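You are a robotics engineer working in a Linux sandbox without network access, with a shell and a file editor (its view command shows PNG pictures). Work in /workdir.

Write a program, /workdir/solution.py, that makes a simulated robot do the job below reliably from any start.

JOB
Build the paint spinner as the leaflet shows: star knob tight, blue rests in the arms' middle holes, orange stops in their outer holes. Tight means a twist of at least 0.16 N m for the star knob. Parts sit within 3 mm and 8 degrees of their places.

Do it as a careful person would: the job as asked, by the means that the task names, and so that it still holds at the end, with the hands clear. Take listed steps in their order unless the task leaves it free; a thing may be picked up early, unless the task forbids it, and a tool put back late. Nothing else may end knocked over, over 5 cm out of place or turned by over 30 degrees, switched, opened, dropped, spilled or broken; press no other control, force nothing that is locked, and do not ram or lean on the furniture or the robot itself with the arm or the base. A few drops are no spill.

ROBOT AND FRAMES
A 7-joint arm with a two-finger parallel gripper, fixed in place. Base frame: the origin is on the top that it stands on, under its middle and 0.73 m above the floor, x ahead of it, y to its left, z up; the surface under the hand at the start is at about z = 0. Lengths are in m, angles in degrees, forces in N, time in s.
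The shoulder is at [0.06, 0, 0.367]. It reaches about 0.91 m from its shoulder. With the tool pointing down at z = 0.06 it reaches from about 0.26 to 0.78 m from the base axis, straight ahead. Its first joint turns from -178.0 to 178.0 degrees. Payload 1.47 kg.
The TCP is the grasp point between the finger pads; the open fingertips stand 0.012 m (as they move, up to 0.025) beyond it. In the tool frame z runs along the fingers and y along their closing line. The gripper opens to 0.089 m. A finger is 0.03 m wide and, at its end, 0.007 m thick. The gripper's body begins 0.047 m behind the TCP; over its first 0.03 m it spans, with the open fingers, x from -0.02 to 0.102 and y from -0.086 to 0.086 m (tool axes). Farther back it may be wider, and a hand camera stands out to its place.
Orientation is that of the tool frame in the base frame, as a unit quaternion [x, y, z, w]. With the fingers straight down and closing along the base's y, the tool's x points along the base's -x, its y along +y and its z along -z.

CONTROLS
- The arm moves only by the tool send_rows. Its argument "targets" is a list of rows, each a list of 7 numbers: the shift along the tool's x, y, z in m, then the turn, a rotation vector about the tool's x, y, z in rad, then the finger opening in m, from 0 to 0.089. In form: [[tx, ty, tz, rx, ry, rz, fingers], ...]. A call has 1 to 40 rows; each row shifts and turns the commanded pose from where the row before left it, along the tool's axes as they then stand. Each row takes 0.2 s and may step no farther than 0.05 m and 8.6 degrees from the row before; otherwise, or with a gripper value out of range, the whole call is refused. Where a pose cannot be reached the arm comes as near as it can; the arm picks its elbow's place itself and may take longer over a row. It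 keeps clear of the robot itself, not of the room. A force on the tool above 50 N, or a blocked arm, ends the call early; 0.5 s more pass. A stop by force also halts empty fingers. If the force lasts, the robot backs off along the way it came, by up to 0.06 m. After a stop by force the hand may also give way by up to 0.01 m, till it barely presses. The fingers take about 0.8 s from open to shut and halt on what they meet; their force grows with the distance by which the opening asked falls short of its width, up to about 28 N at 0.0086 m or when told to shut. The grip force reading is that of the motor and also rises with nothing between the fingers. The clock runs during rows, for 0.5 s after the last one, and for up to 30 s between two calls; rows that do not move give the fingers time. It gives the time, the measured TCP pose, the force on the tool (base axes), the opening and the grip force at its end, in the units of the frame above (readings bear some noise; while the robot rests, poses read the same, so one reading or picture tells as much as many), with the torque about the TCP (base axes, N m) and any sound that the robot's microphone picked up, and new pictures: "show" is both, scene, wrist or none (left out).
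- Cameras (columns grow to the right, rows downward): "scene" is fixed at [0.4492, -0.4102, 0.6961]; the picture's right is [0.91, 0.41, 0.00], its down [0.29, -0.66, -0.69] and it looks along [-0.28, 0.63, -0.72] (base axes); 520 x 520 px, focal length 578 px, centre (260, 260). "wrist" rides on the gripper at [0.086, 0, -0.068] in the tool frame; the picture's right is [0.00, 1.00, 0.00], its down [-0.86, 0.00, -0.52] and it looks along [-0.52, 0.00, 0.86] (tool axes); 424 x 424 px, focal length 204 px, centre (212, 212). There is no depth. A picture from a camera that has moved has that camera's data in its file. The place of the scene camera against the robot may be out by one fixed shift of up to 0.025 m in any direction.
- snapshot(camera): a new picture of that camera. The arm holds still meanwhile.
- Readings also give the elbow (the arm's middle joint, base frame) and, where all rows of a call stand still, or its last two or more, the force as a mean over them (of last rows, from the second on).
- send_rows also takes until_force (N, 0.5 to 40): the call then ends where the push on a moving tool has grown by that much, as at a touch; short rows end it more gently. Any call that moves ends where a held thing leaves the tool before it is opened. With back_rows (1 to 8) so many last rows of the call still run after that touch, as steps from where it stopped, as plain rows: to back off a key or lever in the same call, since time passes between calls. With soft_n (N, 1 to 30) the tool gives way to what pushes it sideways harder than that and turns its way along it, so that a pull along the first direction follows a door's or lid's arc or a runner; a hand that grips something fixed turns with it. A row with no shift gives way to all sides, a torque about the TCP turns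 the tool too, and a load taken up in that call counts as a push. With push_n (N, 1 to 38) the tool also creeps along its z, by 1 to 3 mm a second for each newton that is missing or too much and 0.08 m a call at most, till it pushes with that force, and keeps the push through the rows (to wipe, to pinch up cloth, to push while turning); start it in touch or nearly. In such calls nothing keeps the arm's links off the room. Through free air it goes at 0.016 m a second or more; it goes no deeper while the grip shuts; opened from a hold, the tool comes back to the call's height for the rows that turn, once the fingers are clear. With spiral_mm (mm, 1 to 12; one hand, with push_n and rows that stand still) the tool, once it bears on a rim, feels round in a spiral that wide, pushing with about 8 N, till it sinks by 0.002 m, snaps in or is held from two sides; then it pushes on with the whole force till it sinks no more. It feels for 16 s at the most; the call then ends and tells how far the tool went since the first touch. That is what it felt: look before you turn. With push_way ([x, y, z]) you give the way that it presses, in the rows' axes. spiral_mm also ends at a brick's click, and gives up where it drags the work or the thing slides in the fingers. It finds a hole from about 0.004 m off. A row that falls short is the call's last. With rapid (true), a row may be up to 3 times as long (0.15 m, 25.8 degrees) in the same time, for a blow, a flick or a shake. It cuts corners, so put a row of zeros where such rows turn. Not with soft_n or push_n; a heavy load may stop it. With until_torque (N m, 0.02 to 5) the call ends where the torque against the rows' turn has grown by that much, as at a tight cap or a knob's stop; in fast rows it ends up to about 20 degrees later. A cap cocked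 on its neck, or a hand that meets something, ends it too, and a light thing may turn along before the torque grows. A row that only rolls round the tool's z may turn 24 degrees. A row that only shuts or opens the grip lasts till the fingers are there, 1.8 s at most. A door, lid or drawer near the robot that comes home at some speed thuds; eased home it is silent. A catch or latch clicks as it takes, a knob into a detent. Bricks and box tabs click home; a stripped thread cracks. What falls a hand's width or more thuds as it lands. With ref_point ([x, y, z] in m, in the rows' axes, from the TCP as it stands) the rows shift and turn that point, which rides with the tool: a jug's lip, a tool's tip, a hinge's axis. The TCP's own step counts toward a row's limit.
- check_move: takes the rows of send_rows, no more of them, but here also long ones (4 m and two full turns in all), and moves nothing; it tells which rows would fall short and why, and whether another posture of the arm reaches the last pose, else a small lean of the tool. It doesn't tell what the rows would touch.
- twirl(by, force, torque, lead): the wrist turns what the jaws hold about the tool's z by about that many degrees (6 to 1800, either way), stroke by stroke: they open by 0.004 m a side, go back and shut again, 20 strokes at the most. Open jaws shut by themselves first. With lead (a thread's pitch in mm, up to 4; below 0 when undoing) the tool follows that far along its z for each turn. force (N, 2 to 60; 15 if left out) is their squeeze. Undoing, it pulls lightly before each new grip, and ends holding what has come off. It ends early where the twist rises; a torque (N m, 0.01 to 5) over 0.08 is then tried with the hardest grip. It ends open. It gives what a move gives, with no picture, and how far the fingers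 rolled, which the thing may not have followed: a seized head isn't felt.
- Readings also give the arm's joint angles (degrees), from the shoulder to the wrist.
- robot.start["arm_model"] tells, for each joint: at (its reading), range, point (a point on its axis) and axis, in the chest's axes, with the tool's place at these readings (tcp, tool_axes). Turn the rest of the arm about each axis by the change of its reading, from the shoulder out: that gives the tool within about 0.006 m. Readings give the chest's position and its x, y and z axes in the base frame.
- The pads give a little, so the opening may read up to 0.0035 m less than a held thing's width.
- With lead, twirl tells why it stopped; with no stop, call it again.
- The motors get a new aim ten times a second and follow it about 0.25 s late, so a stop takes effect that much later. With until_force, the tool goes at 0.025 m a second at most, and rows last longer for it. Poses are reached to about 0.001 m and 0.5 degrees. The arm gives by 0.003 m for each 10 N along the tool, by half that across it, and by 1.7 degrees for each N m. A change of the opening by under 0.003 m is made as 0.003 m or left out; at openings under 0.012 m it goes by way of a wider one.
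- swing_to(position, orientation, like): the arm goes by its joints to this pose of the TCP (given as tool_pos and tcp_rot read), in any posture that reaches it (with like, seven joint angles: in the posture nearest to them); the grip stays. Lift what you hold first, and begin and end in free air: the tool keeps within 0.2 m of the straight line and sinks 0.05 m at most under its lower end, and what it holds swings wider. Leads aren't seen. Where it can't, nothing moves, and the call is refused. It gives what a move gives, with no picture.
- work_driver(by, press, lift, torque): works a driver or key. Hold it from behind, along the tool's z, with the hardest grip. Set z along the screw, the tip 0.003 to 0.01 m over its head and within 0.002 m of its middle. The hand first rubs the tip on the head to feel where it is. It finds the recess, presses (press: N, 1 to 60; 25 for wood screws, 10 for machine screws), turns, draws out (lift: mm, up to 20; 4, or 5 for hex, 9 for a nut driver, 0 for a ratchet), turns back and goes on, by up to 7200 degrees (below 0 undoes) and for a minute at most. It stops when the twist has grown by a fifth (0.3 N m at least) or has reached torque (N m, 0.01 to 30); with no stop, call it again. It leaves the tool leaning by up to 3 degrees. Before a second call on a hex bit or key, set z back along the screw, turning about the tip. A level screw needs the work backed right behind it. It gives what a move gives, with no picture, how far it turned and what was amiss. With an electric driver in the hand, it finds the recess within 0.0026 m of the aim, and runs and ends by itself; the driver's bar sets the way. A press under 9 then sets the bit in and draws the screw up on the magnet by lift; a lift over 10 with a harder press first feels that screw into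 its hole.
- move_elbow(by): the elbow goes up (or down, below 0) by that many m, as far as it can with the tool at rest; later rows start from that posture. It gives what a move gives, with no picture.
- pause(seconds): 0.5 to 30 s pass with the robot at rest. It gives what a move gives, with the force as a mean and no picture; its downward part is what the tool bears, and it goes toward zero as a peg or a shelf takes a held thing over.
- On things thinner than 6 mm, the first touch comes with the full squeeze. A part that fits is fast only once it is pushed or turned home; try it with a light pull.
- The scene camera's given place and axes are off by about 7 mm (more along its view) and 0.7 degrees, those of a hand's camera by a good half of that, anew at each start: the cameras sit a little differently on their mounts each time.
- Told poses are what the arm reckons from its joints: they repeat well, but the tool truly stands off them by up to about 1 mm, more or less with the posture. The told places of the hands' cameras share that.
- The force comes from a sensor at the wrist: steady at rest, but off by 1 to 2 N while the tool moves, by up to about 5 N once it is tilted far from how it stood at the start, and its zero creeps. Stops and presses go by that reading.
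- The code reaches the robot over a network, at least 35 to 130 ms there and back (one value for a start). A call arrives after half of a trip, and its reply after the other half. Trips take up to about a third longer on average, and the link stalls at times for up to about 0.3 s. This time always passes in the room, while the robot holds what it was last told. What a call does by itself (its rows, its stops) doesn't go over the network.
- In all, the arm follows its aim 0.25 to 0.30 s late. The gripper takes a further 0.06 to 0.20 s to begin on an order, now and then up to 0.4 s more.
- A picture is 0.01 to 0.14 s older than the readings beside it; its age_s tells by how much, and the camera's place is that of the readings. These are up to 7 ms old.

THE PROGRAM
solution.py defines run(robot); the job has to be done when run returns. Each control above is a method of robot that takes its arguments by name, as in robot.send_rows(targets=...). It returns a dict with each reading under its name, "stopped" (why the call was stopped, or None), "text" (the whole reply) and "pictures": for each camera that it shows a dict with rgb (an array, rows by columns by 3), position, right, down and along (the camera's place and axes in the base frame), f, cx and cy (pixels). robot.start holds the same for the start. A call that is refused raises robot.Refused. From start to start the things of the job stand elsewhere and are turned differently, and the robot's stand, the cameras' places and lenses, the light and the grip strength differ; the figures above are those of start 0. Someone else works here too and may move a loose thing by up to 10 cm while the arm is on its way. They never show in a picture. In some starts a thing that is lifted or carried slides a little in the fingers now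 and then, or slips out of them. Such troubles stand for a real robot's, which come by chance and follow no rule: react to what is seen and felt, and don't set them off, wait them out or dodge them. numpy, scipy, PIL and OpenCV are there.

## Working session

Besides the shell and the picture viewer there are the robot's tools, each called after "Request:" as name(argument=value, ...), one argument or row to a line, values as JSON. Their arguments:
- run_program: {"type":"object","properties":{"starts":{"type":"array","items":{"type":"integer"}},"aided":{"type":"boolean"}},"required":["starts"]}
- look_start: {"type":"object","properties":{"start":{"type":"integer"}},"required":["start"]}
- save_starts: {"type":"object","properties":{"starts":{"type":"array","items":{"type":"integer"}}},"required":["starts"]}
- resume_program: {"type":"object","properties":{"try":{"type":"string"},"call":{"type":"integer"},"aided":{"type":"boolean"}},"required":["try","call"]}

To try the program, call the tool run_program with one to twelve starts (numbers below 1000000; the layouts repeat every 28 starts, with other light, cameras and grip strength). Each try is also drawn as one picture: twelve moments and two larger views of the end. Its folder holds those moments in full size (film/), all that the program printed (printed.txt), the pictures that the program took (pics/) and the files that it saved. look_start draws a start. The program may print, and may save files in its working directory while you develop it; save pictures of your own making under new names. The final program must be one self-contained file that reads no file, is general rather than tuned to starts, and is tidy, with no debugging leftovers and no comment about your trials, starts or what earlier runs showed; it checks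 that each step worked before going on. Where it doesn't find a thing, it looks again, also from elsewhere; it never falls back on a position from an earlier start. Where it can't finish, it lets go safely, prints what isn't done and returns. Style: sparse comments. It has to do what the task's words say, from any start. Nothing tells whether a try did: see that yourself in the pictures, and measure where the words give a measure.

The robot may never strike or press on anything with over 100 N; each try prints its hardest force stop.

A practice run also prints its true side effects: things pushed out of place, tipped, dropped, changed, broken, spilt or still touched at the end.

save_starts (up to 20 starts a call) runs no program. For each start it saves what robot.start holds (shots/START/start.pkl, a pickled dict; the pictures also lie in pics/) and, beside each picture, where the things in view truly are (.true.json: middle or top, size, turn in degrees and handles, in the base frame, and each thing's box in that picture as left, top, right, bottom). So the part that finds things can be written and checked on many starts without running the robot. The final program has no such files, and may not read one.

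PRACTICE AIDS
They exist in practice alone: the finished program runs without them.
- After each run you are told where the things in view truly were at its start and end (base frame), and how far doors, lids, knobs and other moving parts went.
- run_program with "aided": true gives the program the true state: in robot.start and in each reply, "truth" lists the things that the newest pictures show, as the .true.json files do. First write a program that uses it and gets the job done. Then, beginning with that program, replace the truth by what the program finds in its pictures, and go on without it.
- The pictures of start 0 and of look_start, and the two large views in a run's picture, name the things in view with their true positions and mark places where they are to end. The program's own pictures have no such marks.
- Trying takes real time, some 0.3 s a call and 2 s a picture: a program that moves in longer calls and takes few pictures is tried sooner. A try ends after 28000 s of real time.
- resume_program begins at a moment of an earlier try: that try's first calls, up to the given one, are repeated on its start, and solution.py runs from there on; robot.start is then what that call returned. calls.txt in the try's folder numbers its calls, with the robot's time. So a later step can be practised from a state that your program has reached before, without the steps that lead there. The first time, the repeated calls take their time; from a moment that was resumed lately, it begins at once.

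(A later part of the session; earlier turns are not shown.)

```bash
cd /workdir && ls -la . src dev && cat src/a_geometry.py src/b_robot.py
```

```text
.:
total 52
drwxr-xr-x  8 agent agent  4096 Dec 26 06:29 .
drwxr-xr-x 22 root  root   4096 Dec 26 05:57 ..
drwxr-xr-x  2 agent agent  4096 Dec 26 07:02 dev
drwxr-xr-x  2 agent agent  4096 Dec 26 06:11 pics
drwxr-xr-x 25 agent agent  4096 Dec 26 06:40 runs
drwxr-xr-x 30 agent agent  4096 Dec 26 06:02 shots
-rw-r--r--  1 agent agent 16046 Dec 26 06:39 solution.py
drwxr-xr-x  2 agent agent  4096 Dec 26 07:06 src
drwxr-xr-x  3 agent agent  4096 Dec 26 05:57 start0

dev:
total 188
drwxr-xr-x 2 agent agent 4096 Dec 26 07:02 .
drwxr-xr-x 8 agent agent 4096 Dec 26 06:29 ..
-rw-r--r-- 1 agent agent 3283 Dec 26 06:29 cal1.py
-rw-r--r-- 1 agent agent 3624 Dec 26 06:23 collect.py
-rw-r--r-- 1 agent agent  885 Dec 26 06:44 crop.py
-rw-r--r-- 1 agent agent  943 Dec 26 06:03 e1.py
-rw-r--r-- 1 agent agent 1685 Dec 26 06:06 e2.py
-rw-r--r-- 1 agent agent 1440 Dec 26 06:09 e3.py
-rw-r--r-- 1 agent agent 1331 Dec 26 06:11 e4.py
-rw-r--r-- 1 agent agent  670 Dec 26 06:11 mont.py
-rw-r--r-- 1 agent agent 2750 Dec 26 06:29 mounts.pkl
-rw-r--r-- 1 agent agent 2750 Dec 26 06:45 mounts_c.pkl
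-rw-r--r-- 1 agent agent 2026 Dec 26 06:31 p1.py
-rw-r--r-- 1 agent agent 1497 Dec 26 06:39 p2.py
-rw-r--r-- 1 agent agent 3753 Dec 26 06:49 shapefit.py
-rw-r--r-- 1 agent agent  364 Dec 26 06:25 sheet.py
-rw-r--r-- 1 agent agent 2821 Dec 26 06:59 stock0.pkl
-rw-r--r-- 1 agent agent 2821 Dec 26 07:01 stock11.pkl
-rw-r--r-- 1 agent agent 2821 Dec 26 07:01 stock13.pkl
-rw-r--r-- 1 agent agent 2821 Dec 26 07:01 stock14.pkl
-rw-r--r-- 1 agent agent 2821 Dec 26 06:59 stock16.pkl
-rw-r--r-- 1 agent agent 2821 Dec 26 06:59 stock17.pkl
-rw-r--r-- 1 agent agent 2821 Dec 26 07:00 stock19.pkl
-rw-r--r-- 1 agent agent 2821 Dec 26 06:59 stock2.pkl
-rw-r--r-- 1 agent agent 2821 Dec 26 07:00 stock20.pkl
-rw-r--r-- 1 agent agent 2821 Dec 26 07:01 stock22.pkl
-rw-r--r-- 1 agent agent 2821 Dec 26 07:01 stock23.pkl
-rw-r--r-- 1 agent agent 2657 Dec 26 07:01 stock27.pkl
-rw-r--r-- 1 agent agent 2821 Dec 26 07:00 stock3.pkl
-rw-r--r-- 1 agent agent 2821 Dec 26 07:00 stock9.pkl
-rw-r--r-- 1 agent agent 1051 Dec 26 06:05 t1.py
-rw-r--r-- 1 agent agent  481 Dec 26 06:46 t10.py
-rw-r--r-- 1 agent agent  720 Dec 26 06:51 t11.py
-rw-r--r-- 1 agent agent 1204 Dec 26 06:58 t12.py
-rw-r--r-- 1 agent agent  690 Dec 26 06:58 t13.py
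-rw-r--r-- 1 agent agent 1331 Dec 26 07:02 t14.py
-rw-r--r-- 1 agent agent  859 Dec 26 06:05 t2.py
-rw-r--r-- 1 agent agent  397 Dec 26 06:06 t3.py
-rw-r--r-- 1 agent agent  986 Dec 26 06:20 t4.py
-rw-r--r-- 1 agent agent  758 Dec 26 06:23 t5.py
-rw-r--r-- 1 agent agent  486 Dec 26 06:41 t6.py
-rw-r--r-- 1 agent agent  365 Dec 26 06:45 t7.py
-rw-r--r-- 1 agent agent  605 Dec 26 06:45 t8.py
-rw-r--r-- 1 agent agent 1811 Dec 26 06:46 t9.py
-rw-r--r-- 1 agent agent 2165 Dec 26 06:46 vlib.py
-rw-r--r-- 1 agent agent 5057 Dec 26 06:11 xlib.py

src:
total 76
drwxr-xr-x 2 agent agent  4096 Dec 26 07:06 .
drwxr-xr-x 8 agent agent  4096 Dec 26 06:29 ..
-rw-r--r-- 1 agent agent  4491 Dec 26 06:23 a_geometry.py
-rw-r--r-- 1 agent agent 10776 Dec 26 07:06 b_robot.py
-rw-r--r-- 1 agent agent  6217 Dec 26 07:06 c_shapes.py
-rw-r--r-- 1 agent agent  9493 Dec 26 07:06 d_match.py
-rw-r--r-- 1 agent agent 15747 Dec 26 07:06 e_find.py
-rw-r--r-- 1 agent agent 11797 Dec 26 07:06 f_bench.py
"""Builds the paint spinner: bearing, hub, two arms, star knob, four rests, four stops.

Lengths are in metres, poses are 4x4 matrices in the base frame. A part's own z is its
axis and points up once it is mounted; its origin lies in its underside.
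"""
import heapq
import itertools

import cv2
import numpy as np
from scipy.optimize import least_squares
from scipy.spatial.transform import Rotation

X, Y, Z = np.eye(3)
rad = np.radians


class Trouble(Exception):
    """A step did not work; it may be tried again."""


# ---------------------------------------------------------------- geometry

def norm(v):
    return np.linalg.norm(v, axis=-1)


def unit(v):
    return v / np.maximum(norm(v), 1e-12)[..., None]


def heading(angle):
    return np.stack([np.cos(angle), np.sin(angle), np.zeros_like(angle)], -1)


def bearing_of(v):
    return np.arctan2(v[..., 1], v[..., 0])


def wrap(angle, period=2 * np.pi):
    return (angle + period / 2) % period - period / 2


def pose(at=(0, 0, 0), turn=(0, 0, 0)):
    """Poses from positions and rotation vectors; leading axes broadcast."""
    at, turn = np.broadcast_arrays(np.asarray(at, float), np.asarray(turn, float))
    out = np.zeros(at.shape[:-1] + (4, 4))
    out[..., :3, :3] = Rotation.from_rotvec(turn.reshape(-1, 3).copy()).as_matrix().reshape(at.shape + (3,))
    out[..., :3, 3] = at
    out[..., 3, 3] = 1
    return out


def spin(axis, angle):
    return pose(turn=np.asarray(angle, float)[..., None] * axis)


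def inverse(T):
    return np.linalg.inv(T)


def carry(T, points):
    return points @ np.swapaxes(T[..., :3, :3], -1, -2) + T[..., None, :3, 3]


def turn_of(T):
    return Rotation.from_matrix(T[..., :3, :3]).as_rotvec()


def tilt_of(T):
    return np.arccos(np.clip(T[..., 2, 2], -1, 1))


def shifted(T, by):
    out = np.array(T)
    out[..., :3, 3] += by
    return out


class Solid:
    """A box, or a cylinder about its own z, given by its middle and half sizes."""

    def __init__(self, T, half, round=False):
        self.T, self.half, self.round = T, np.array(half, float), round

    def moved(self, T):
        return Solid(T @ self.T, self.half, self.round)

    def local(self, points):
        return (points - self.T[:3, 3]) @ self.T[:3, :3]

    def distance(self, points):
        p = self.local(points)
        if self.round:
            d = np.stack([np.hypot(p[..., 0], p[..., 1]) - self.half[0], np.abs(p[..., 2]) - self.half[2]], -1)
        else:
            d = np.abs(p) - self.half
        return norm(np.maximum(d, 0)) + np.minimum(d.max(-1), 0)

    def hides(self, points, eye, grow=0.0):
        """Whether the solid stands between each point and the eye."""
        p, half = self.local(points), self.half + grow
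        d = self.local(eye) - p + 1e-12
        a, b = (-half - p) / d, (half - p) / d
        near, far = np.minimum(a, b), np.maximum(a, b)
        if self.round:
            dd = d[..., 0] ** 2 + d[..., 1] ** 2
            mid = -(p[..., 0] * d[..., 0] + p[..., 1] * d[..., 1]) / dd
            chord = mid ** 2 - (p[..., 0] ** 2 + p[..., 1] ** 2 - half[0] ** 2) / dd
            span = np.sign(chord) * np.sqrt(np.abs(chord))
            near, far = np.maximum(near[..., 2], mid - span), np.minimum(far[..., 2], mid + span)
        else:
            near, far = near.max(-1), far.min(-1)
        return np.maximum(near, 0) < np.minimum(far, 1)


def box(low, high):
    low, high = np.array(low, float), np.array(high, float)
    return Solid(pose((low + high) / 2), (high - low) / 2)


def cylinder(radius, z0, z1, x=0.0, y=0.0):
    return Solid(pose((x, y, (z0 + z1) / 2)), (radius, radius, (z1 - z0) / 2), round=True)


def balls(start, end, radius, count):
    return np.c_[np.linspace(start, end, count), np.broadcast_to(radius, count)]


def clearance(spheres, solids):
    """Least gap of each set of spheres (..., n, 4) to the solids."""
    gap = np.full(spheres.shape[:-1], 1.0)
    if spheres.size:
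        flat = spheres.reshape(-1, 4)
        low, high = flat[:, :3].min(0), flat[:, :3].max(0)
        for solid in solids:
            middle = solid.T[:3, 3]
            if norm(middle - np.clip(middle, low, high)) < norm(solid.half) + 0.12:
                gap = np.minimum(gap, solid.distance(spheres[..., :3]) - spheres[..., 3])
    return gap.min(-1, initial=1.0)


def carry_balls(T, spheres):
    points = carry(T, spheres[:, :3])
    return np.concatenate([points, np.broadcast_to(spheres[:, 3:], points.shape[:-1] + (1,))], -1)


# ---------------------------------------------------------------- the robot's own shape

JOINT_POINTS = np.array([[0.06, 0, 0.367], [0.06, 0, 0.367], [0.06, 0, 0.66], [0.1125, 0, 0.66],
                         [0.035, 0, 1.0025], [0.035, 0, 1.0025], [-0.041, 0, 1.0995]])
JOINT_AXES = (2, 1, 2, 1, 2, 1, 2)
JOINT_LOW = rad([-170, -112, -170, 30, -170, -90, -168])
JOINT_HIGH = rad([170, 114, 170, 179.5, 170, 125, 168])
FLANGE_TO_TCP = pose((0, 0, 0.1498), Z * np.pi)
SHOULDER = JOINT_POINTS[0] * (1, 1, 0)
LINKS = {2: balls((0, 0, -0.1), (0.045, 0, 0), 0.062, 3),
         4: np.r_[balls((0, 0, -0.27), (0, 0, -0.07), 0.052, 5), [[0, 0, 0, 0.058]]],
         6: balls((0, 0, -0.11), (0, 0, 0), 0.042, 4)}
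PLATE = box((-0.132, -0.13, 0.064), (0.149, 0.222, 0.101))
STAND = [PLATE, cylinder(0.135, 0, 0.07), cylinder(0.064, 0.1, 0.42, x=0.06), cylinder(0.03, 0.1, 1.2, -0.092, 0.17)]
TABLE = box((-2, -2, -1), (2, 2, 0))
CAMERA = pose((0.0865, 0, -0.0678), Y * rad(-31.1)) @ spin(Z, np.pi / 2)
OPEN = 0.088


def fingertip(opening):
    """How far the fingertips stand beyond the TCP; they swing forward as they close."""
    return np.sqrt(0.055 ** 2 - (opening / 2 - 0.009) ** 2) - 0.030


def finger_balls(opening):
    tip, parts = fingertip(opening), []
    for side in (-1, 1):
        for back, radius in ((0.0035, 0.0035), (0.011, 0.004), (0.021, 0.006), (0.033, 0.007)):
            y, x = side * (opening / 2 + radius), 0.0155 - radius
            parts.append(balls((-x, y, tip - back), (x, y, tip - back), radius, 4 if back < 0.02 else 3))
    return np.concatenate(parts)


def hand_balls(opening):
    tip = fingertip(opening)
    parts = [balls((0, 0, -0.125), (0, 0, -0.1), (0.045, 0.036), 2),
             balls((-0.042, 0, -0.125), (-0.042, 0, -0.105), 0.02, 2),
             balls((0.05, 0, -0.125), (0.07, 0, -0.1), 0.012, 2), [[0.09, 0, -0.077, 0.025]]]
    for side in (-1, 1):
        parts += [balls((0, side * 0.029, -0.105), (0, side * 0.029, -0.072), (0.03, 0.026), 2),
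                  balls((0, side * (opening / 2 + 0.012), tip - 0.046), (0, side * (opening / 2 + 0.027), tip - 0.064),
                        (0.012, 0.015), 2),
                  [[0, side * (opening / 4 + 0.042), tip - 0.085, 0.013]]]
    return np.concatenate(parts)


def hand_solids(opening):
    tip, solids = fingertip(opening), [box((-0.024, -0.056, -0.15), (0.024, 0.056, -0.047))]
    for side in (-1, 1):
        for wide, thick, ahead, behind in ((0.0155, 0.008, 0, 0.02), (0.0155, 0.014, 0.012, 0.042), (0.014, 0.04, 0.04, 0.08)):
            low, high = sorted((side * opening / 2, side * (opening / 2 + thick)))
            solids.append(box((-wide, low, tip - behind), (wide, high, tip - ahead)))
    return solids


def link_frames(q):
    """Frames of the seven links for postures (n, 7)."""
    frames, T = [], np.eye(4)
    cos, sin = np.cos(q), np.sin(q)
    for i, axis in enumerate(JOINT_AXES):
        step = np.tile(np.eye(4), (len(q), 1, 1))
        a, b = (0, 1) if axis == 2 else (2, 0)
        step[:, a, a] = step[:, b, b] = cos[:, i]
        step[:, b, a], step[:, a, b] = sin[:, i], -sin[:, i]
        step[:, :3, 3] = JOINT_POINTS[i] - (JOINT_POINTS[i - 1] if i else 0)
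        T = T @ step
        frames.append(T)
    return frames


def tool_pose(q):
    return link_frames(q)[-1] @ FLANGE_TO_TCP


def link_balls(q):
    frames = link_frames(q)
    return np.concatenate([carry_balls(frames[i], spheres) for i, spheres in LINKS.items()], 1)


def postures(goals, seed=None):
    """Elbow-up postures for tool poses (n, 4, 4), and whether each is reached."""
    if seed is None:
        swing = bearing_of(goals[:, :3, 3] - 0.25 * goals[:, :3, 2] - SHOULDER)
        q = np.tile([0, 0.2, 0, 2.3, 0, 0.7, 0], (len(goals), 1))
        q[:, 0] = swing
        q[:, 6] = wrap(swing - bearing_of(goals[:, :3, 1]) - np.pi / 2)
    else:
        q = np.array(np.broadcast_to(seed, (len(goals), 7)))
    rounds = 30 if seed is None else 12
    for k in range(rounds):
        frames = link_frames(q)
        T = frames[-1] @ FLANGE_TO_TCP
        miss = np.c_[goals[:, :3, 3] - T[:, :3, 3], 0.3 * turn_of(goals @ np.swapaxes(T, 1, 2))]
        axes = np.stack([f[:, :3, a] for f, a in zip(frames, JOINT_AXES)], 1)
        levers = T[:, None, :3, 3] - np.stack([f[:, :3, 3] for f in frames], 1)
        Jt = np.concatenate([np.cross(axes, levers), 0.3 * axes], 2)
        J = np.swapaxes(Jt, 1, 2)
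        pull = -q * (0, 0, 0.5, 0, 0.15, 0, 0) * (seed is None and k < rounds - 5)
        rest = miss[..., None] - J @ pull[..., None]
        step = pull + (Jt @ np.linalg.solve(J @ Jt + 1e-4 * np.eye(6), rest))[..., 0]
        q += step * np.minimum(1, 0.4 / (np.abs(step).max(1, keepdims=True) + 1e-9))
        if seed is None:
            q[:, 6] = wrap(q[:, 6])
        q[:, :6] = np.clip(q[:, :6], JOINT_LOW[:6], JOINT_HIGH[:6])
    return q, (norm(miss) < 5e-4) & (np.abs(q[:, 6]) < JOINT_HIGH[6])


def strain(q):
    """A cost that grows toward the joints' ends and with a twisted elbow or wrist."""
    near = np.maximum(0, 1 - np.minimum(q - JOINT_LOW, JOINT_HIGH - q) / rad([20, 20, 20, 6, 20, 20, 45]))
    return (near ** 2).sum(-1) + 0.4 * q[..., 2] ** 2 + 0.15 * q[..., 4] ** 2 + 0.03 * q[..., 6] ** 2


def pointing_down(at, azimuth, lean=0.0):
    """Tool poses with the camera toward the azimuth; a positive lean lifts the camera's side."""
    return pose(at, np.asarray(azimuth, float)[..., None] * Z) @ spin(X, np.pi) @ spin(Y, lean)


# ---------------------------------------------------------------- moving

class Arm:
    """Moves the robot; `room` is a function that lists the solids to keep clear of."""

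    def __init__(self, robot, room):
        self.robot, self.room = robot, room
        self.order = OPEN
        self.load = np.zeros((0, 4))
        self.note(robot.start)

    def note(self, reply):
        self.reply = reply
        self.T = pose(reply["tool_pos"], Rotation.from_quat(reply["tcp_rot"]).as_rotvec())
        self.q = rad(reply["joint angles"])
        self.opening = reply["width"]
        return reply

    def rows_to(self, goal, start=None, stride=0.045):
        start = self.T if start is None else start
        shift, turn = goal[:3, 3] - start[:3, 3], turn_of(inverse(start) @ goal)
        count = int(max(1, np.ceil(norm(shift) / stride), np.ceil(norm(turn) / rad(8))))
        return [[*((start @ pose(turn=turn * i / count))[:3, :3].T @ shift / count).tolist(),
                 *(turn / count).tolist(), self.order] for i in range(count)]

    def send(self, rows, **options):
        return self.note(self.robot.send_rows(targets=rows, **options))

    def line(self, goal, stride=0.045, **options):
        """A straight move; returns why it stopped early, or None."""
        return self.send(self.rows_to(goal, stride=stride)[:40], **options)["stopped"]

    def miss(self, goal):
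        return norm(goal[:3, 3] - self.T[:3, 3]) + 0.03 * norm(turn_of(inverse(self.T) @ goal))

    def can_follow(self, *goals):
        rows = [row for start, goal in zip((self.T,) + goals, goals) for row in self.rows_to(goal, start)]
        return "would fall short" not in self.robot.check_move(targets=rows[:40])["text"]

    def fingers(self, opening):
        self.order = float(np.clip(opening, 0, OPEN))
        self.send([[0, 0, 0, 0, 0, 0, self.order]])

    def gaps(self, q, opening=None, load=None, solids=None):
        """Least gap of arm, hand and load to the room, for each posture."""
        opening = self.opening if opening is None else opening
        solids = STAND + [TABLE] + (self.room() if solids is None else solids)
        hand = np.concatenate([finger_balls(opening), hand_balls(opening), self.load if load is None else load])
        return np.minimum(clearance(carry_balls(tool_pose(q), hand), solids), clearance(link_balls(q)[:, 3:], solids))

    def free_way(self, a, b, margin):
        count = int(np.abs(b - a).max() / rad(2.5)) + 2
        gaps = self.gaps(np.linspace(a, b, count))
        ramp = np.linspace(0, 0.003 * count, count)
        return np.all(gaps >= np.minimum(margin, np.minimum(gaps[0] + ramp, gaps[-1] + ramp[::-1])) - 0.002)

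    def route(self, goal, margin):
        """The shortest chain of clear joint moves from the present posture to the goal."""
        nodes = [self.q, goal]
        for q in (self.q, goal):
            T = tool_pose(q[None])[0]
            inward = unit((SHOULDER - T[:3, 3]) * (1, 1, 0))
            ways = np.array([Z * 0.05, Z * 0.12, Z * 0.22, Z * 0.12 + inward * 0.1, -T[:3, 2] * 0.08])
            above, reached = postures(shifted(np.tile(T, (len(ways), 1, 1)), ways), q)
            nodes += list(above[reached]) + [np.r_[q[0], rad([-18, 0, 125, 0, 74]), q[6]]]
        queue, done = [(0.0, [0])], set()
        while queue:
            cost, path = heapq.heappop(queue)
            if path[-1] in done or (len(path) > 1 and not self.free_way(nodes[path[-2]], nodes[path[-1]], margin)):
                continue
            if path[-1] == 1:
                return [nodes[i] for i in path[1:]]
            done.add(path[-1])
            for i in set(range(len(nodes))) - done:
                heapq.heappush(queue, (cost + 0.5 + norm(nodes[i] - nodes[path[-1]]), path + [i]))
        return None

    def travel(self, goal):
        """Goes to a posture through free air; tells whether there was a way."""
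        route = self.route(goal, 0.025) or self.route(goal, 0.012)
        for q in route or []:
            T = tool_pose(q[None])[0]
            try:
                self.note(self.robot.swing_to(position=T[:3, 3].tolist(), like=np.degrees(q).tolist(),
                                              orientation=Rotation.from_matrix(T[:3, :3]).as_quat().tolist()))
            except self.robot.Refused:
                return False
            if self.reply["stopped"] or self.miss(T) > 0.01:
                raise Trouble(f"the arm stopped on its way: {self.reply['stopped']}")
        return bool(route)

    def go(self, goal, stride=0.03):
        """A short straight move through free air that must arrive."""
        stopped = self.line(goal, stride)
        if stopped or self.miss(goal) > 0.004:
            raise Trouble(f"the arm fell short: {stopped}")

    def settle(self, goal):
        for _ in range(4):
            if self.miss(goal) > 0.0004:
                self.go(goal)

    def feel(self, goal, stride, force):
        """A slow straight move that ends at a touch; tells whether it touched."""
        while norm(goal[:3, 3] - self.T[:3, 3]) > 39 * stride:
            if self.line(shifted(self.T, unit(goal[:3, 3] - self.T[:3, 3]) * 30 * stride), stride, until_force=force):
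                return True
        return bool(self.line(goal, stride, until_force=force))
```

```bash
cd /workdir && cat src/c_shapes.py src/d_match.py
```

```text
# ---------------------------------------------------------------- the things' shapes

def circle(sides):
    return heading(np.arange(sides) * 2 * np.pi / sides)[:, :2] / np.cos(np.pi / sides) ** 0.7


def rectangle(a, b):
    return np.array([(a, b), (-a, b), (-a, -b), (a, -b)])


def loft(outline, profile, T=np.eye(4), spacing=0.003):
    """Edge samples of an outline that is scaled and raised by each (scale, z) of the profile.

    A sample holds its point, the stretch of edge it stands for, and the normals of the two faces there.
    """
    rings = np.array([np.c_[outline * scale, np.full(len(outline), z)] for scale, z in profile])
    beside = np.roll(rings, -1, 1)
    faces = unit(np.cross(beside[1:] - rings[:-1], rings[1:] - beside[:-1]))
    widening, rise = np.diff(profile, axis=0).T
    faces[rise == 0] = -np.sign(widening[rise == 0, None, None]) * Z
    edges = np.concatenate([np.stack([rings[1:-1], beside[1:-1], faces[:-1], faces[1:]], 2),
                            np.stack([rings[:-1], rings[1:], np.roll(faces, 1, 1), faces], 2)])
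    samples = []
    for start, end, one, other in edges.reshape(-1, 4, 3):
        count = max(1, round(norm(end - start) / spacing))
        if one @ other < 0.9999:
            samples += [(start + (end - start) * (i + 0.5) / count, (end - start) / count, one, other)
                        for i in range(count)]
    samples = np.array(samples) @ T[:3, :3].T
    samples[:, 0] += T[:3, 3]
    return samples


def prism(outline, z0, z1, **options):
    return loft(outline, [(0, z0), (1, z0), (1, z1), (0, z1)], **options)


def mouth(radius, z, way, x=0.0):
    """The rim of a hole that opens upward (way 1) or downward (way -1)."""
    rim = loft(circle(16), [(radius * 1.1, z), (radius, z), (radius, z - way * 1e-5)][::way], pose((x, 0, 0)))
    return rim[norm(rim[:, 1]) > 1e-4]


class Shape:
    """A kind of thing: its colour, its edges for the pictures, and its solids for hiding and collisions."""

    def __init__(self, name, colour, solids, *edges, turns=0):
        self.name, self.colour, self.solids, self.turns = name, colour, solids, turns
        self.points, self.stretch, self.one, self.other = np.concatenate(edges).transpose(1, 0, 2)
        self.sharp = (self.one * self.other).sum(1) < np.cos(rad(28))
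        self.height = self.points[:, 2].max()
        self.radius = norm(self.points[:, :2]).max()
        self.middle = Z * self.height / 2


def make_hub():
    post = np.r_[[(0.0143, 0.0143)], 0.0275 * heading(rad(np.linspace(31.3, 58.7, 4)))[:, :2]]
    quarters = [spin(Z, k * np.pi / 2) for k in range(4)]
    body = prism(circle(48) * 0.0275, 0, 0.022)
    body = body[(body[:, 0, 2] < 0.0219) | (np.abs(body[:, 0, :2]).min(1) < 0.0143)]
    posts = np.concatenate([prism(post, 0.022, 0.031, T=T) for T in quarters])
    posts = posts[(posts[:, 0, 2] > 0.0221) | (norm(posts[:, 0, :2]) < 0.027)]
    solids = [cylinder(0.0275, 0, 0.022)] + [box((0.0143, 0.0143, 0.021), (0.0205, 0.0205, 0.031)).moved(T) for T in quarters]
    return Shape("hub", "metal", solids, body, posts, mouth(0.0063, 0.022, 1), mouth(0.0063, 0, -1), turns=4)


def make_arm():
    """With its notch up."""
    side = np.array([(0.125, 0), (0.125, 0.014), (0.0145, 0.014), (0.0145, 0.007)])
    side = np.r_[side, side[::-1] * (-1, 1)]
    body = prism(side, -0.014, 0.014, T=spin(X, np.pi / 2), spacing=0.005)
    holes = [mouth(0.0041, z, way, sign * x) for x in HOLES for sign in (1, -1) for z, way in ((0.014, 1), (0, -1))]
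    solids = [box((-0.125, -0.014, 0), (0.125, 0.014, 0.007)), box((0.0145, -0.014, 0), (0.125, 0.014, 0.014)),
              box((-0.125, -0.014, 0), (-0.0145, 0.014, 0.014))]
    return Shape("arm", "wood", solids, body, mouth(0.0063, 0.007, 1), mouth(0.0063, 0, -1), *holes, turns=2)


def make_knob():
    angle = np.arange(48) * np.pi / 24
    star = heading(angle)[:, :2] * (0.0155 + 0.0034 * ((1 + np.cos(6 * angle)) / 2) ** 1.3)[:, None]
    return Shape("star knob", "dark", [cylinder(0.0105, 0, 0.012), cylinder(0.0163, 0.0125, 0.0243)],
                 loft(circle(24), [(0, 0), (0.0105, 0), (0.0105, 0.0115), (0.012, 0.0115)]), mouth(0.004, 0, -1),
                 loft(star, [(0.8, 0.0115), (1, 0.0133), (1, 0.0217), (0.85, 0.0243), (0, 0.0243)]), turns=6)


def make_peg(name, colour, solids, top):
    profile = [(0, 0), (0.003, 0), (0.004, 0.001), (0.004, PIN), (top[0][0], PIN), *top, (0, top[-1][1])]
    return Shape(name, colour, [cylinder(0.004, 0, PIN + 0.001), *solids], loft(circle(24), profile))


HOLES, PIN = (0.05, 0.08, 0.11), 0.012
FOOT = Shape("foot", "dark", [cylinder(0.08, 0, 0.01), cylinder(0.0195, 0, 0.026), cylinder(0.006, 0, 0.073),
                              cylinder(0.004, 0, 0.086)],
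             loft(circle(64), [(0, 0), (0.08, 0), (0.08, 0.01), (0, 0.01)]),
             loft(circle(24), [(0.03, 0.01), (0.0215, 0.01), (0.019, 0.026), (0.006, 0.026), (0.006, 0.072),
                               (0.004, 0.074), (0.004, 0.085), (0.003, 0.086), (0, 0.086)]))
BEARING = Shape("bearing", "metal", [cylinder(0.017, 0, 0.01)],
                prism(circle(36) * 0.017, 0, 0.01), mouth(0.0062, 0.01, 1), mouth(0.0062, 0, -1))
HUB, ARM, KNOB = make_hub(), make_arm(), make_knob()
REST = make_peg("blue rest", "blue", [cylinder(0.011, PIN, 0.0253), cylinder(0.007, PIN, 0.029), cylinder(0.003, PIN, 0.034)],
                [(0.011, 0.0253), (0.003, 0.034)])
STOP = make_peg("orange stop", "orange", [cylinder(0.008, PIN, 0.048)], [(0.0079, 0.047), (0.0068, 0.048)])
PARTS_BOARD = Shape("parts board", "green", [box((-0.14, -0.095, 0), (0.14, 0.095, 0.008))],
                    prism(rectangle(0.14, 0.095), 0, 0.008, spacing=0.008), turns=2)
PEG_BOARD = Shape("peg board", "board", [box((-0.103, -0.055, 0), (0.103, 0.055, 0.008)),
                                         box((-0.088, -0.04, 0), (0.088, 0.04, 0.022))],
                  prism(rectangle(0.103, 0.055), 0, 0.008, spacing=0.008),
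                  prism(rectangle(0.088, 0.04), 0.008, 0.022, spacing=0.008), turns=2)
GROUNDED = (FOOT, PARTS_BOARD, PEG_BOARD)
STUD_TOP = 0.086
SEAT = {BEARING: 0.026, HUB: 0.036, ARM: 0.058, KNOB: 0.073, REST: 0.06, STOP: 0.06}  # the underside's height, mounted


# ---------------------------------------------------------------- matching shapes to pictures

def ramp(value, low, high):
    return np.clip((value - low) / (high - low), 0, 1)


# hue from and to, saturation at which a colour begins and is full, brightness under which it fades
HUES = {"orange": (10, 21, 0.36, 0.56, 12), "wood": (24, 42, 0.13, 0.24, 45), "green": (95, 175, 0.08, 0.18, 8),
        "blue": (200, 226, 0.36, 0.68, 3), "red": (-12, 5, 0.3, 0.45, 15), "yellow": (42, 58, 0.42, 0.55, 15)}


def likeness(colour, rgb):
    """How well each pixel suits a colour, from 0 to 1."""
    if colour == "board":
        return np.maximum(likeness("green", rgb), likeness("wood", rgb))
    hsv = cv2.cvtColor(rgb.reshape(1, -1, 3), cv2.COLOR_RGB2HSV).reshape(rgb.shape) if rgb.size else rgb
    hue, chroma, value = hsv[..., 0], hsv[..., 1] * hsv[..., 2], hsv[..., 2]
    if colour in HUES:
        low, high, pale, full, dim = HUES[colour]
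        beyond = np.abs(wrap(hue - (low + high) / 2, 360)) - (high - low) / 2
        like = ramp(beyond, 2 + (high - low) / 5, 0) * ramp(chroma / (value + dim), pale, full)
        return like * (1 - likeness("yellow", rgb)) if colour == "wood" else like
    if colour == "dark":
        return ramp(np.log(value + chroma + 5), np.log(250), np.log(15))
    return ramp(chroma / (value + 40), 0.27, 0.12) * (1 - likeness("green", rgb))


def grey_balance(pictures):
    """Channel gains that make the pictures' light, pale areas grey."""
    rgb = np.concatenate([picture["rgb"][::4, ::4].reshape(-1, 3) for picture in pictures]).astype(float)
    rgb, gains = rgb[(rgb.mean(1) > 95) & (rgb.max(1) < 245)], np.ones(3)
    for share in (0.6, 0.7, 0.8, 0.87):
        pale = rgb[(rgb * gains).min(1) > share * (rgb * gains).max(1)]
        if len(pale) > 100:
            gains = np.median(pale.mean(1, keepdims=True) / pale, 0)
    return gains


class Sight:
    """What the wrist camera can see from a tool pose. `mount` is its pose on the tool, shared by all sights."""

    def __init__(self, picture, tool, opening, mount):
        self.tool, self.mount = tool, mount
        self.hand = [solid.moved(tool) for solid in hand_solids(opening)]
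        self.f, self.centre = picture["f"], np.array([picture["cx"], picture["cy"]]) - 0.5

    @property
    def camera(self):
        return self.tool @ self.mount

    def pixels(self, points):
        """Where points appear, and whether that is within the picture."""
        local = (points - self.camera[:3, 3]) @ self.camera[:3, :3]
        uv = self.f * local[..., :2] / np.maximum(local[..., 2:], 1e-3)
        return uv + self.centre, np.all(np.abs(uv) < self.centre - 4, -1) & (local[..., 2] > 0.02)

    def sees(self, points, blockers):
        free, eye = self.pixels(points)[1], self.camera[:3, 3]
        if free.any():
            flat = points[free]
            middle = flat.mean(0)
            sight, spread = np.linspace(eye, middle, 30), norm(flat - middle).max() + 0.015
            for solid in self.hand + blockers:
                if solid.distance(sight).min() < spread:
                    free[free] = ~solid.hides(points[free], eye, 0.0003 if solid in self.hand else -0.0012)
        return free


class View(Sight):
    def __init__(self, picture, tool, opening, mount, balance):
        super().__init__(picture, tool, opening, mount)
        rgb = np.float32(picture["rgb"] * balance)
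        self.fine, self.coarse = cv2.GaussianBlur(rgb, (0, 0), 0.6), cv2.GaussianBlur(rgb, (0, 0), 1.2)

    def colours(self, uv, coarse=False):
        flat = np.float32(uv).reshape(-1, 2)
        padded = np.resize(flat, (len(flat) // 512 + 1, 512, 2))
        found = cv2.remap(self.coarse if coarse else self.fine, padded, None, cv2.INTER_LINEAR,
                          borderMode=cv2.BORDER_REPLICATE)
        return found.reshape(-1, 3)[:len(flat)].reshape(uv.shape[:-1] + (3,))


def contrast(change):
    grey = change.mean(-1, keepdims=True)
    return grey[..., 0] ** 2 + 1.5 * ((change - grey) ** 2).sum(-1)


class Match:
    """The picture's edges beside a shape's edges, for several poses of the shape at once."""

    def __init__(self, shape, poses, view, blockers, reach):
        camera = view.camera
        eyes = np.einsum("hji,hj->hi", poses[:, :3, :3], camera[:3, 3] - poses[:, :3, 3])
        front = [eyes @ normal.T > (normal * shape.points).sum(1) for normal in (shape.one, shape.other)]
        h, i = np.nonzero((front[0] != front[1]) | (front[0] & shape.sharp))
        for solid in shape.solids:
            free = ~solid.hides(shape.points[i], eyes[h], -0.0004)
            h, i = h[free], i[free]
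        points = np.einsum("nij,nj->ni", poses[h, :3, :3], shape.points[i]) + poses[h, :3, 3]
        free = view.sees(points, blockers)
        h, i, points = h[free], i[free], points[free]
        outline = front[0][h, i] != front[1][h, i]

        ray = (points - camera[:3, 3]) @ camera[:3, :3]
        turn = camera[:3, :3].T @ poses[h, :3, :3]
        stretch, outward = (np.einsum("nij,nj->ni", turn, v) for v in (shape.stretch[i], shape.one[i] + shape.other[i]))
        across = np.cross(ray, stretch)
        length = norm(across[:, :2]) + 1e-12
        across *= (np.where((across * outward).sum(1) < 0, -1, 1) / length)[:, None]
        self.pose, self.points, self.uv = h, points, view.pixels(points)[0]
        self.slope = view.f / ray[:, 2:] * across @ camera[:3, :3].T
        self.weight = np.minimum(view.f * length / ray[:, 2] ** 2, 6) * np.where(outline, 1, 0.5)
        self.offset, self.support = self.scan(shape.colour, view, across[:, :2], outline, reach)

    def scan(self, colour, view, normal, outline, reach):
        step = 1 if reach <= 4 else reach / 4
        steps = np.arange(-np.ceil(reach / step) - 2, np.ceil(reach / step) + 3) * step
        line = self.uv[:, None] + steps[:, None] * normal[:, None]
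        aside = 0.8 * step * normal[:, None, ::-1] * (1, -1)
        left, right = view.colours(line + aside, step > 1.4), view.colours(line - aside, step > 1.4)
        rgb = (left + right) / 2
        change = contrast(rgb[:, 2:] - rgb[:, :-2]) - contrast(left - right)[:, 1:-1]
        edge = np.sqrt(np.maximum(change, 0))
        before, here, after = edge[:, :-2], edge[:, 1:-1], edge[:, 2:]
        offset = steps[2:-2] + step * np.clip((after - before) / (4 * here - 2 * before - 2 * after + 1e-9), -0.5, 0.5)
        faint = 0.1 * (rgb[:, 2:-2].mean(-1) + 40)
        support = here ** 2 / (here ** 2 + faint ** 2) * (here >= np.maximum(before, after))
        like = likeness(colour, rgb)
        if colour == "dark":
            like = ramp(like - like.min(1, keepdims=True), 0.03, 0.15)
        inside, outside = like[:, :-4], like[:, 4:]
        support *= np.where(outline[:, None], (0.2 + 0.8 * inside) * (1 - 0.6 * outside * (colour != "metal")),
                            0.3 + 0.7 * np.maximum(inside, outside))
        best = np.argmax(support * np.exp(-(offset / reach) ** 2 * 1.5), 1)[:, None]
        return np.take_along_axis(offset, best, 1)[:, 0], np.take_along_axis(support, best, 1)[:, 0]

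    def trust(self, scale):
        return self.weight * self.support / (1 + (self.offset / scale) ** 2) ** 2

    def totals(self, count):
        """For each pose, the length of edge that the picture bears out and the length that should show."""
        borne = self.weight * self.support * np.exp(-(self.offset / 1.2) ** 2)
        return np.array([np.bincount(self.pose, values, count) for values in (borne, self.weight)])


def stiffness(shift, turn, frame=np.eye(4)):
    """How firmly a pose is believed, from its spreads along and about the frame's axes."""
    axes = np.kron(np.eye(2), frame[:3, :3])
    return axes @ np.diag(np.r_[np.ones(3) * shift, np.ones(3) * turn] ** -2.0) @ axes.T


def nudged(shape, poses, steps):
    middle = carry(poses, shape.middle[None])[..., 0, :]
    return pose(middle + steps[..., :3], steps[..., 3:]) @ shifted(poses, -middle)


def refine(shape, starts, views, blockers, belief, reaches, poses=None):
    """Draws the poses onto the pictures' edges, searching by each reach in turn (pixels)."""
    poses, count = starts if poses is None else poses, len(starts)
    for reach in reaches:
        middle = carry(poses, shape.middle[None])[:, 0]
        drift = np.c_[middle - carry(starts, shape.middle[None])[:, 0], turn_of(poses @ np.swapaxes(starts, 1, 2))]
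        A, b = np.tile(belief, (count, 1, 1)), -drift @ belief
        for view in views:
            match = Match(shape, poses, view, blockers, reach)
            J = np.c_[match.slope, np.cross(match.points - middle[match.pose], match.slope)]
            weighted = J * (match.trust(0.6 * reach) / reach ** 2)[:, None]
            np.add.at(A, match.pose, weighted[:, :, None] * J[:, None])
            np.add.at(b, match.pose, weighted * match.offset[:, None])
        poses = nudged(shape, poses, 1.2 * np.linalg.solve(A, b[..., None])[..., 0])
    return poses


def judge(shape, poses, views, blockers):
    """For each pose, the share of its edges that the views bear out, and a merit for choosing among poses."""
    borne, due = sum(Match(shape, poses, view, blockers, 2).totals(len(poses)) for view in views)
    sunk = np.maximum(0, -0.003 - (poses[:, 2, :3] @ shape.points.T).min(1) - poses[:, 2, 3])
    return borne / (due + 15), borne - (0.4 + 20 * sunk) * due


def agreement(shape, T, views, blockers):
    return judge(shape, T[None], views, blockers)[0][0]
```

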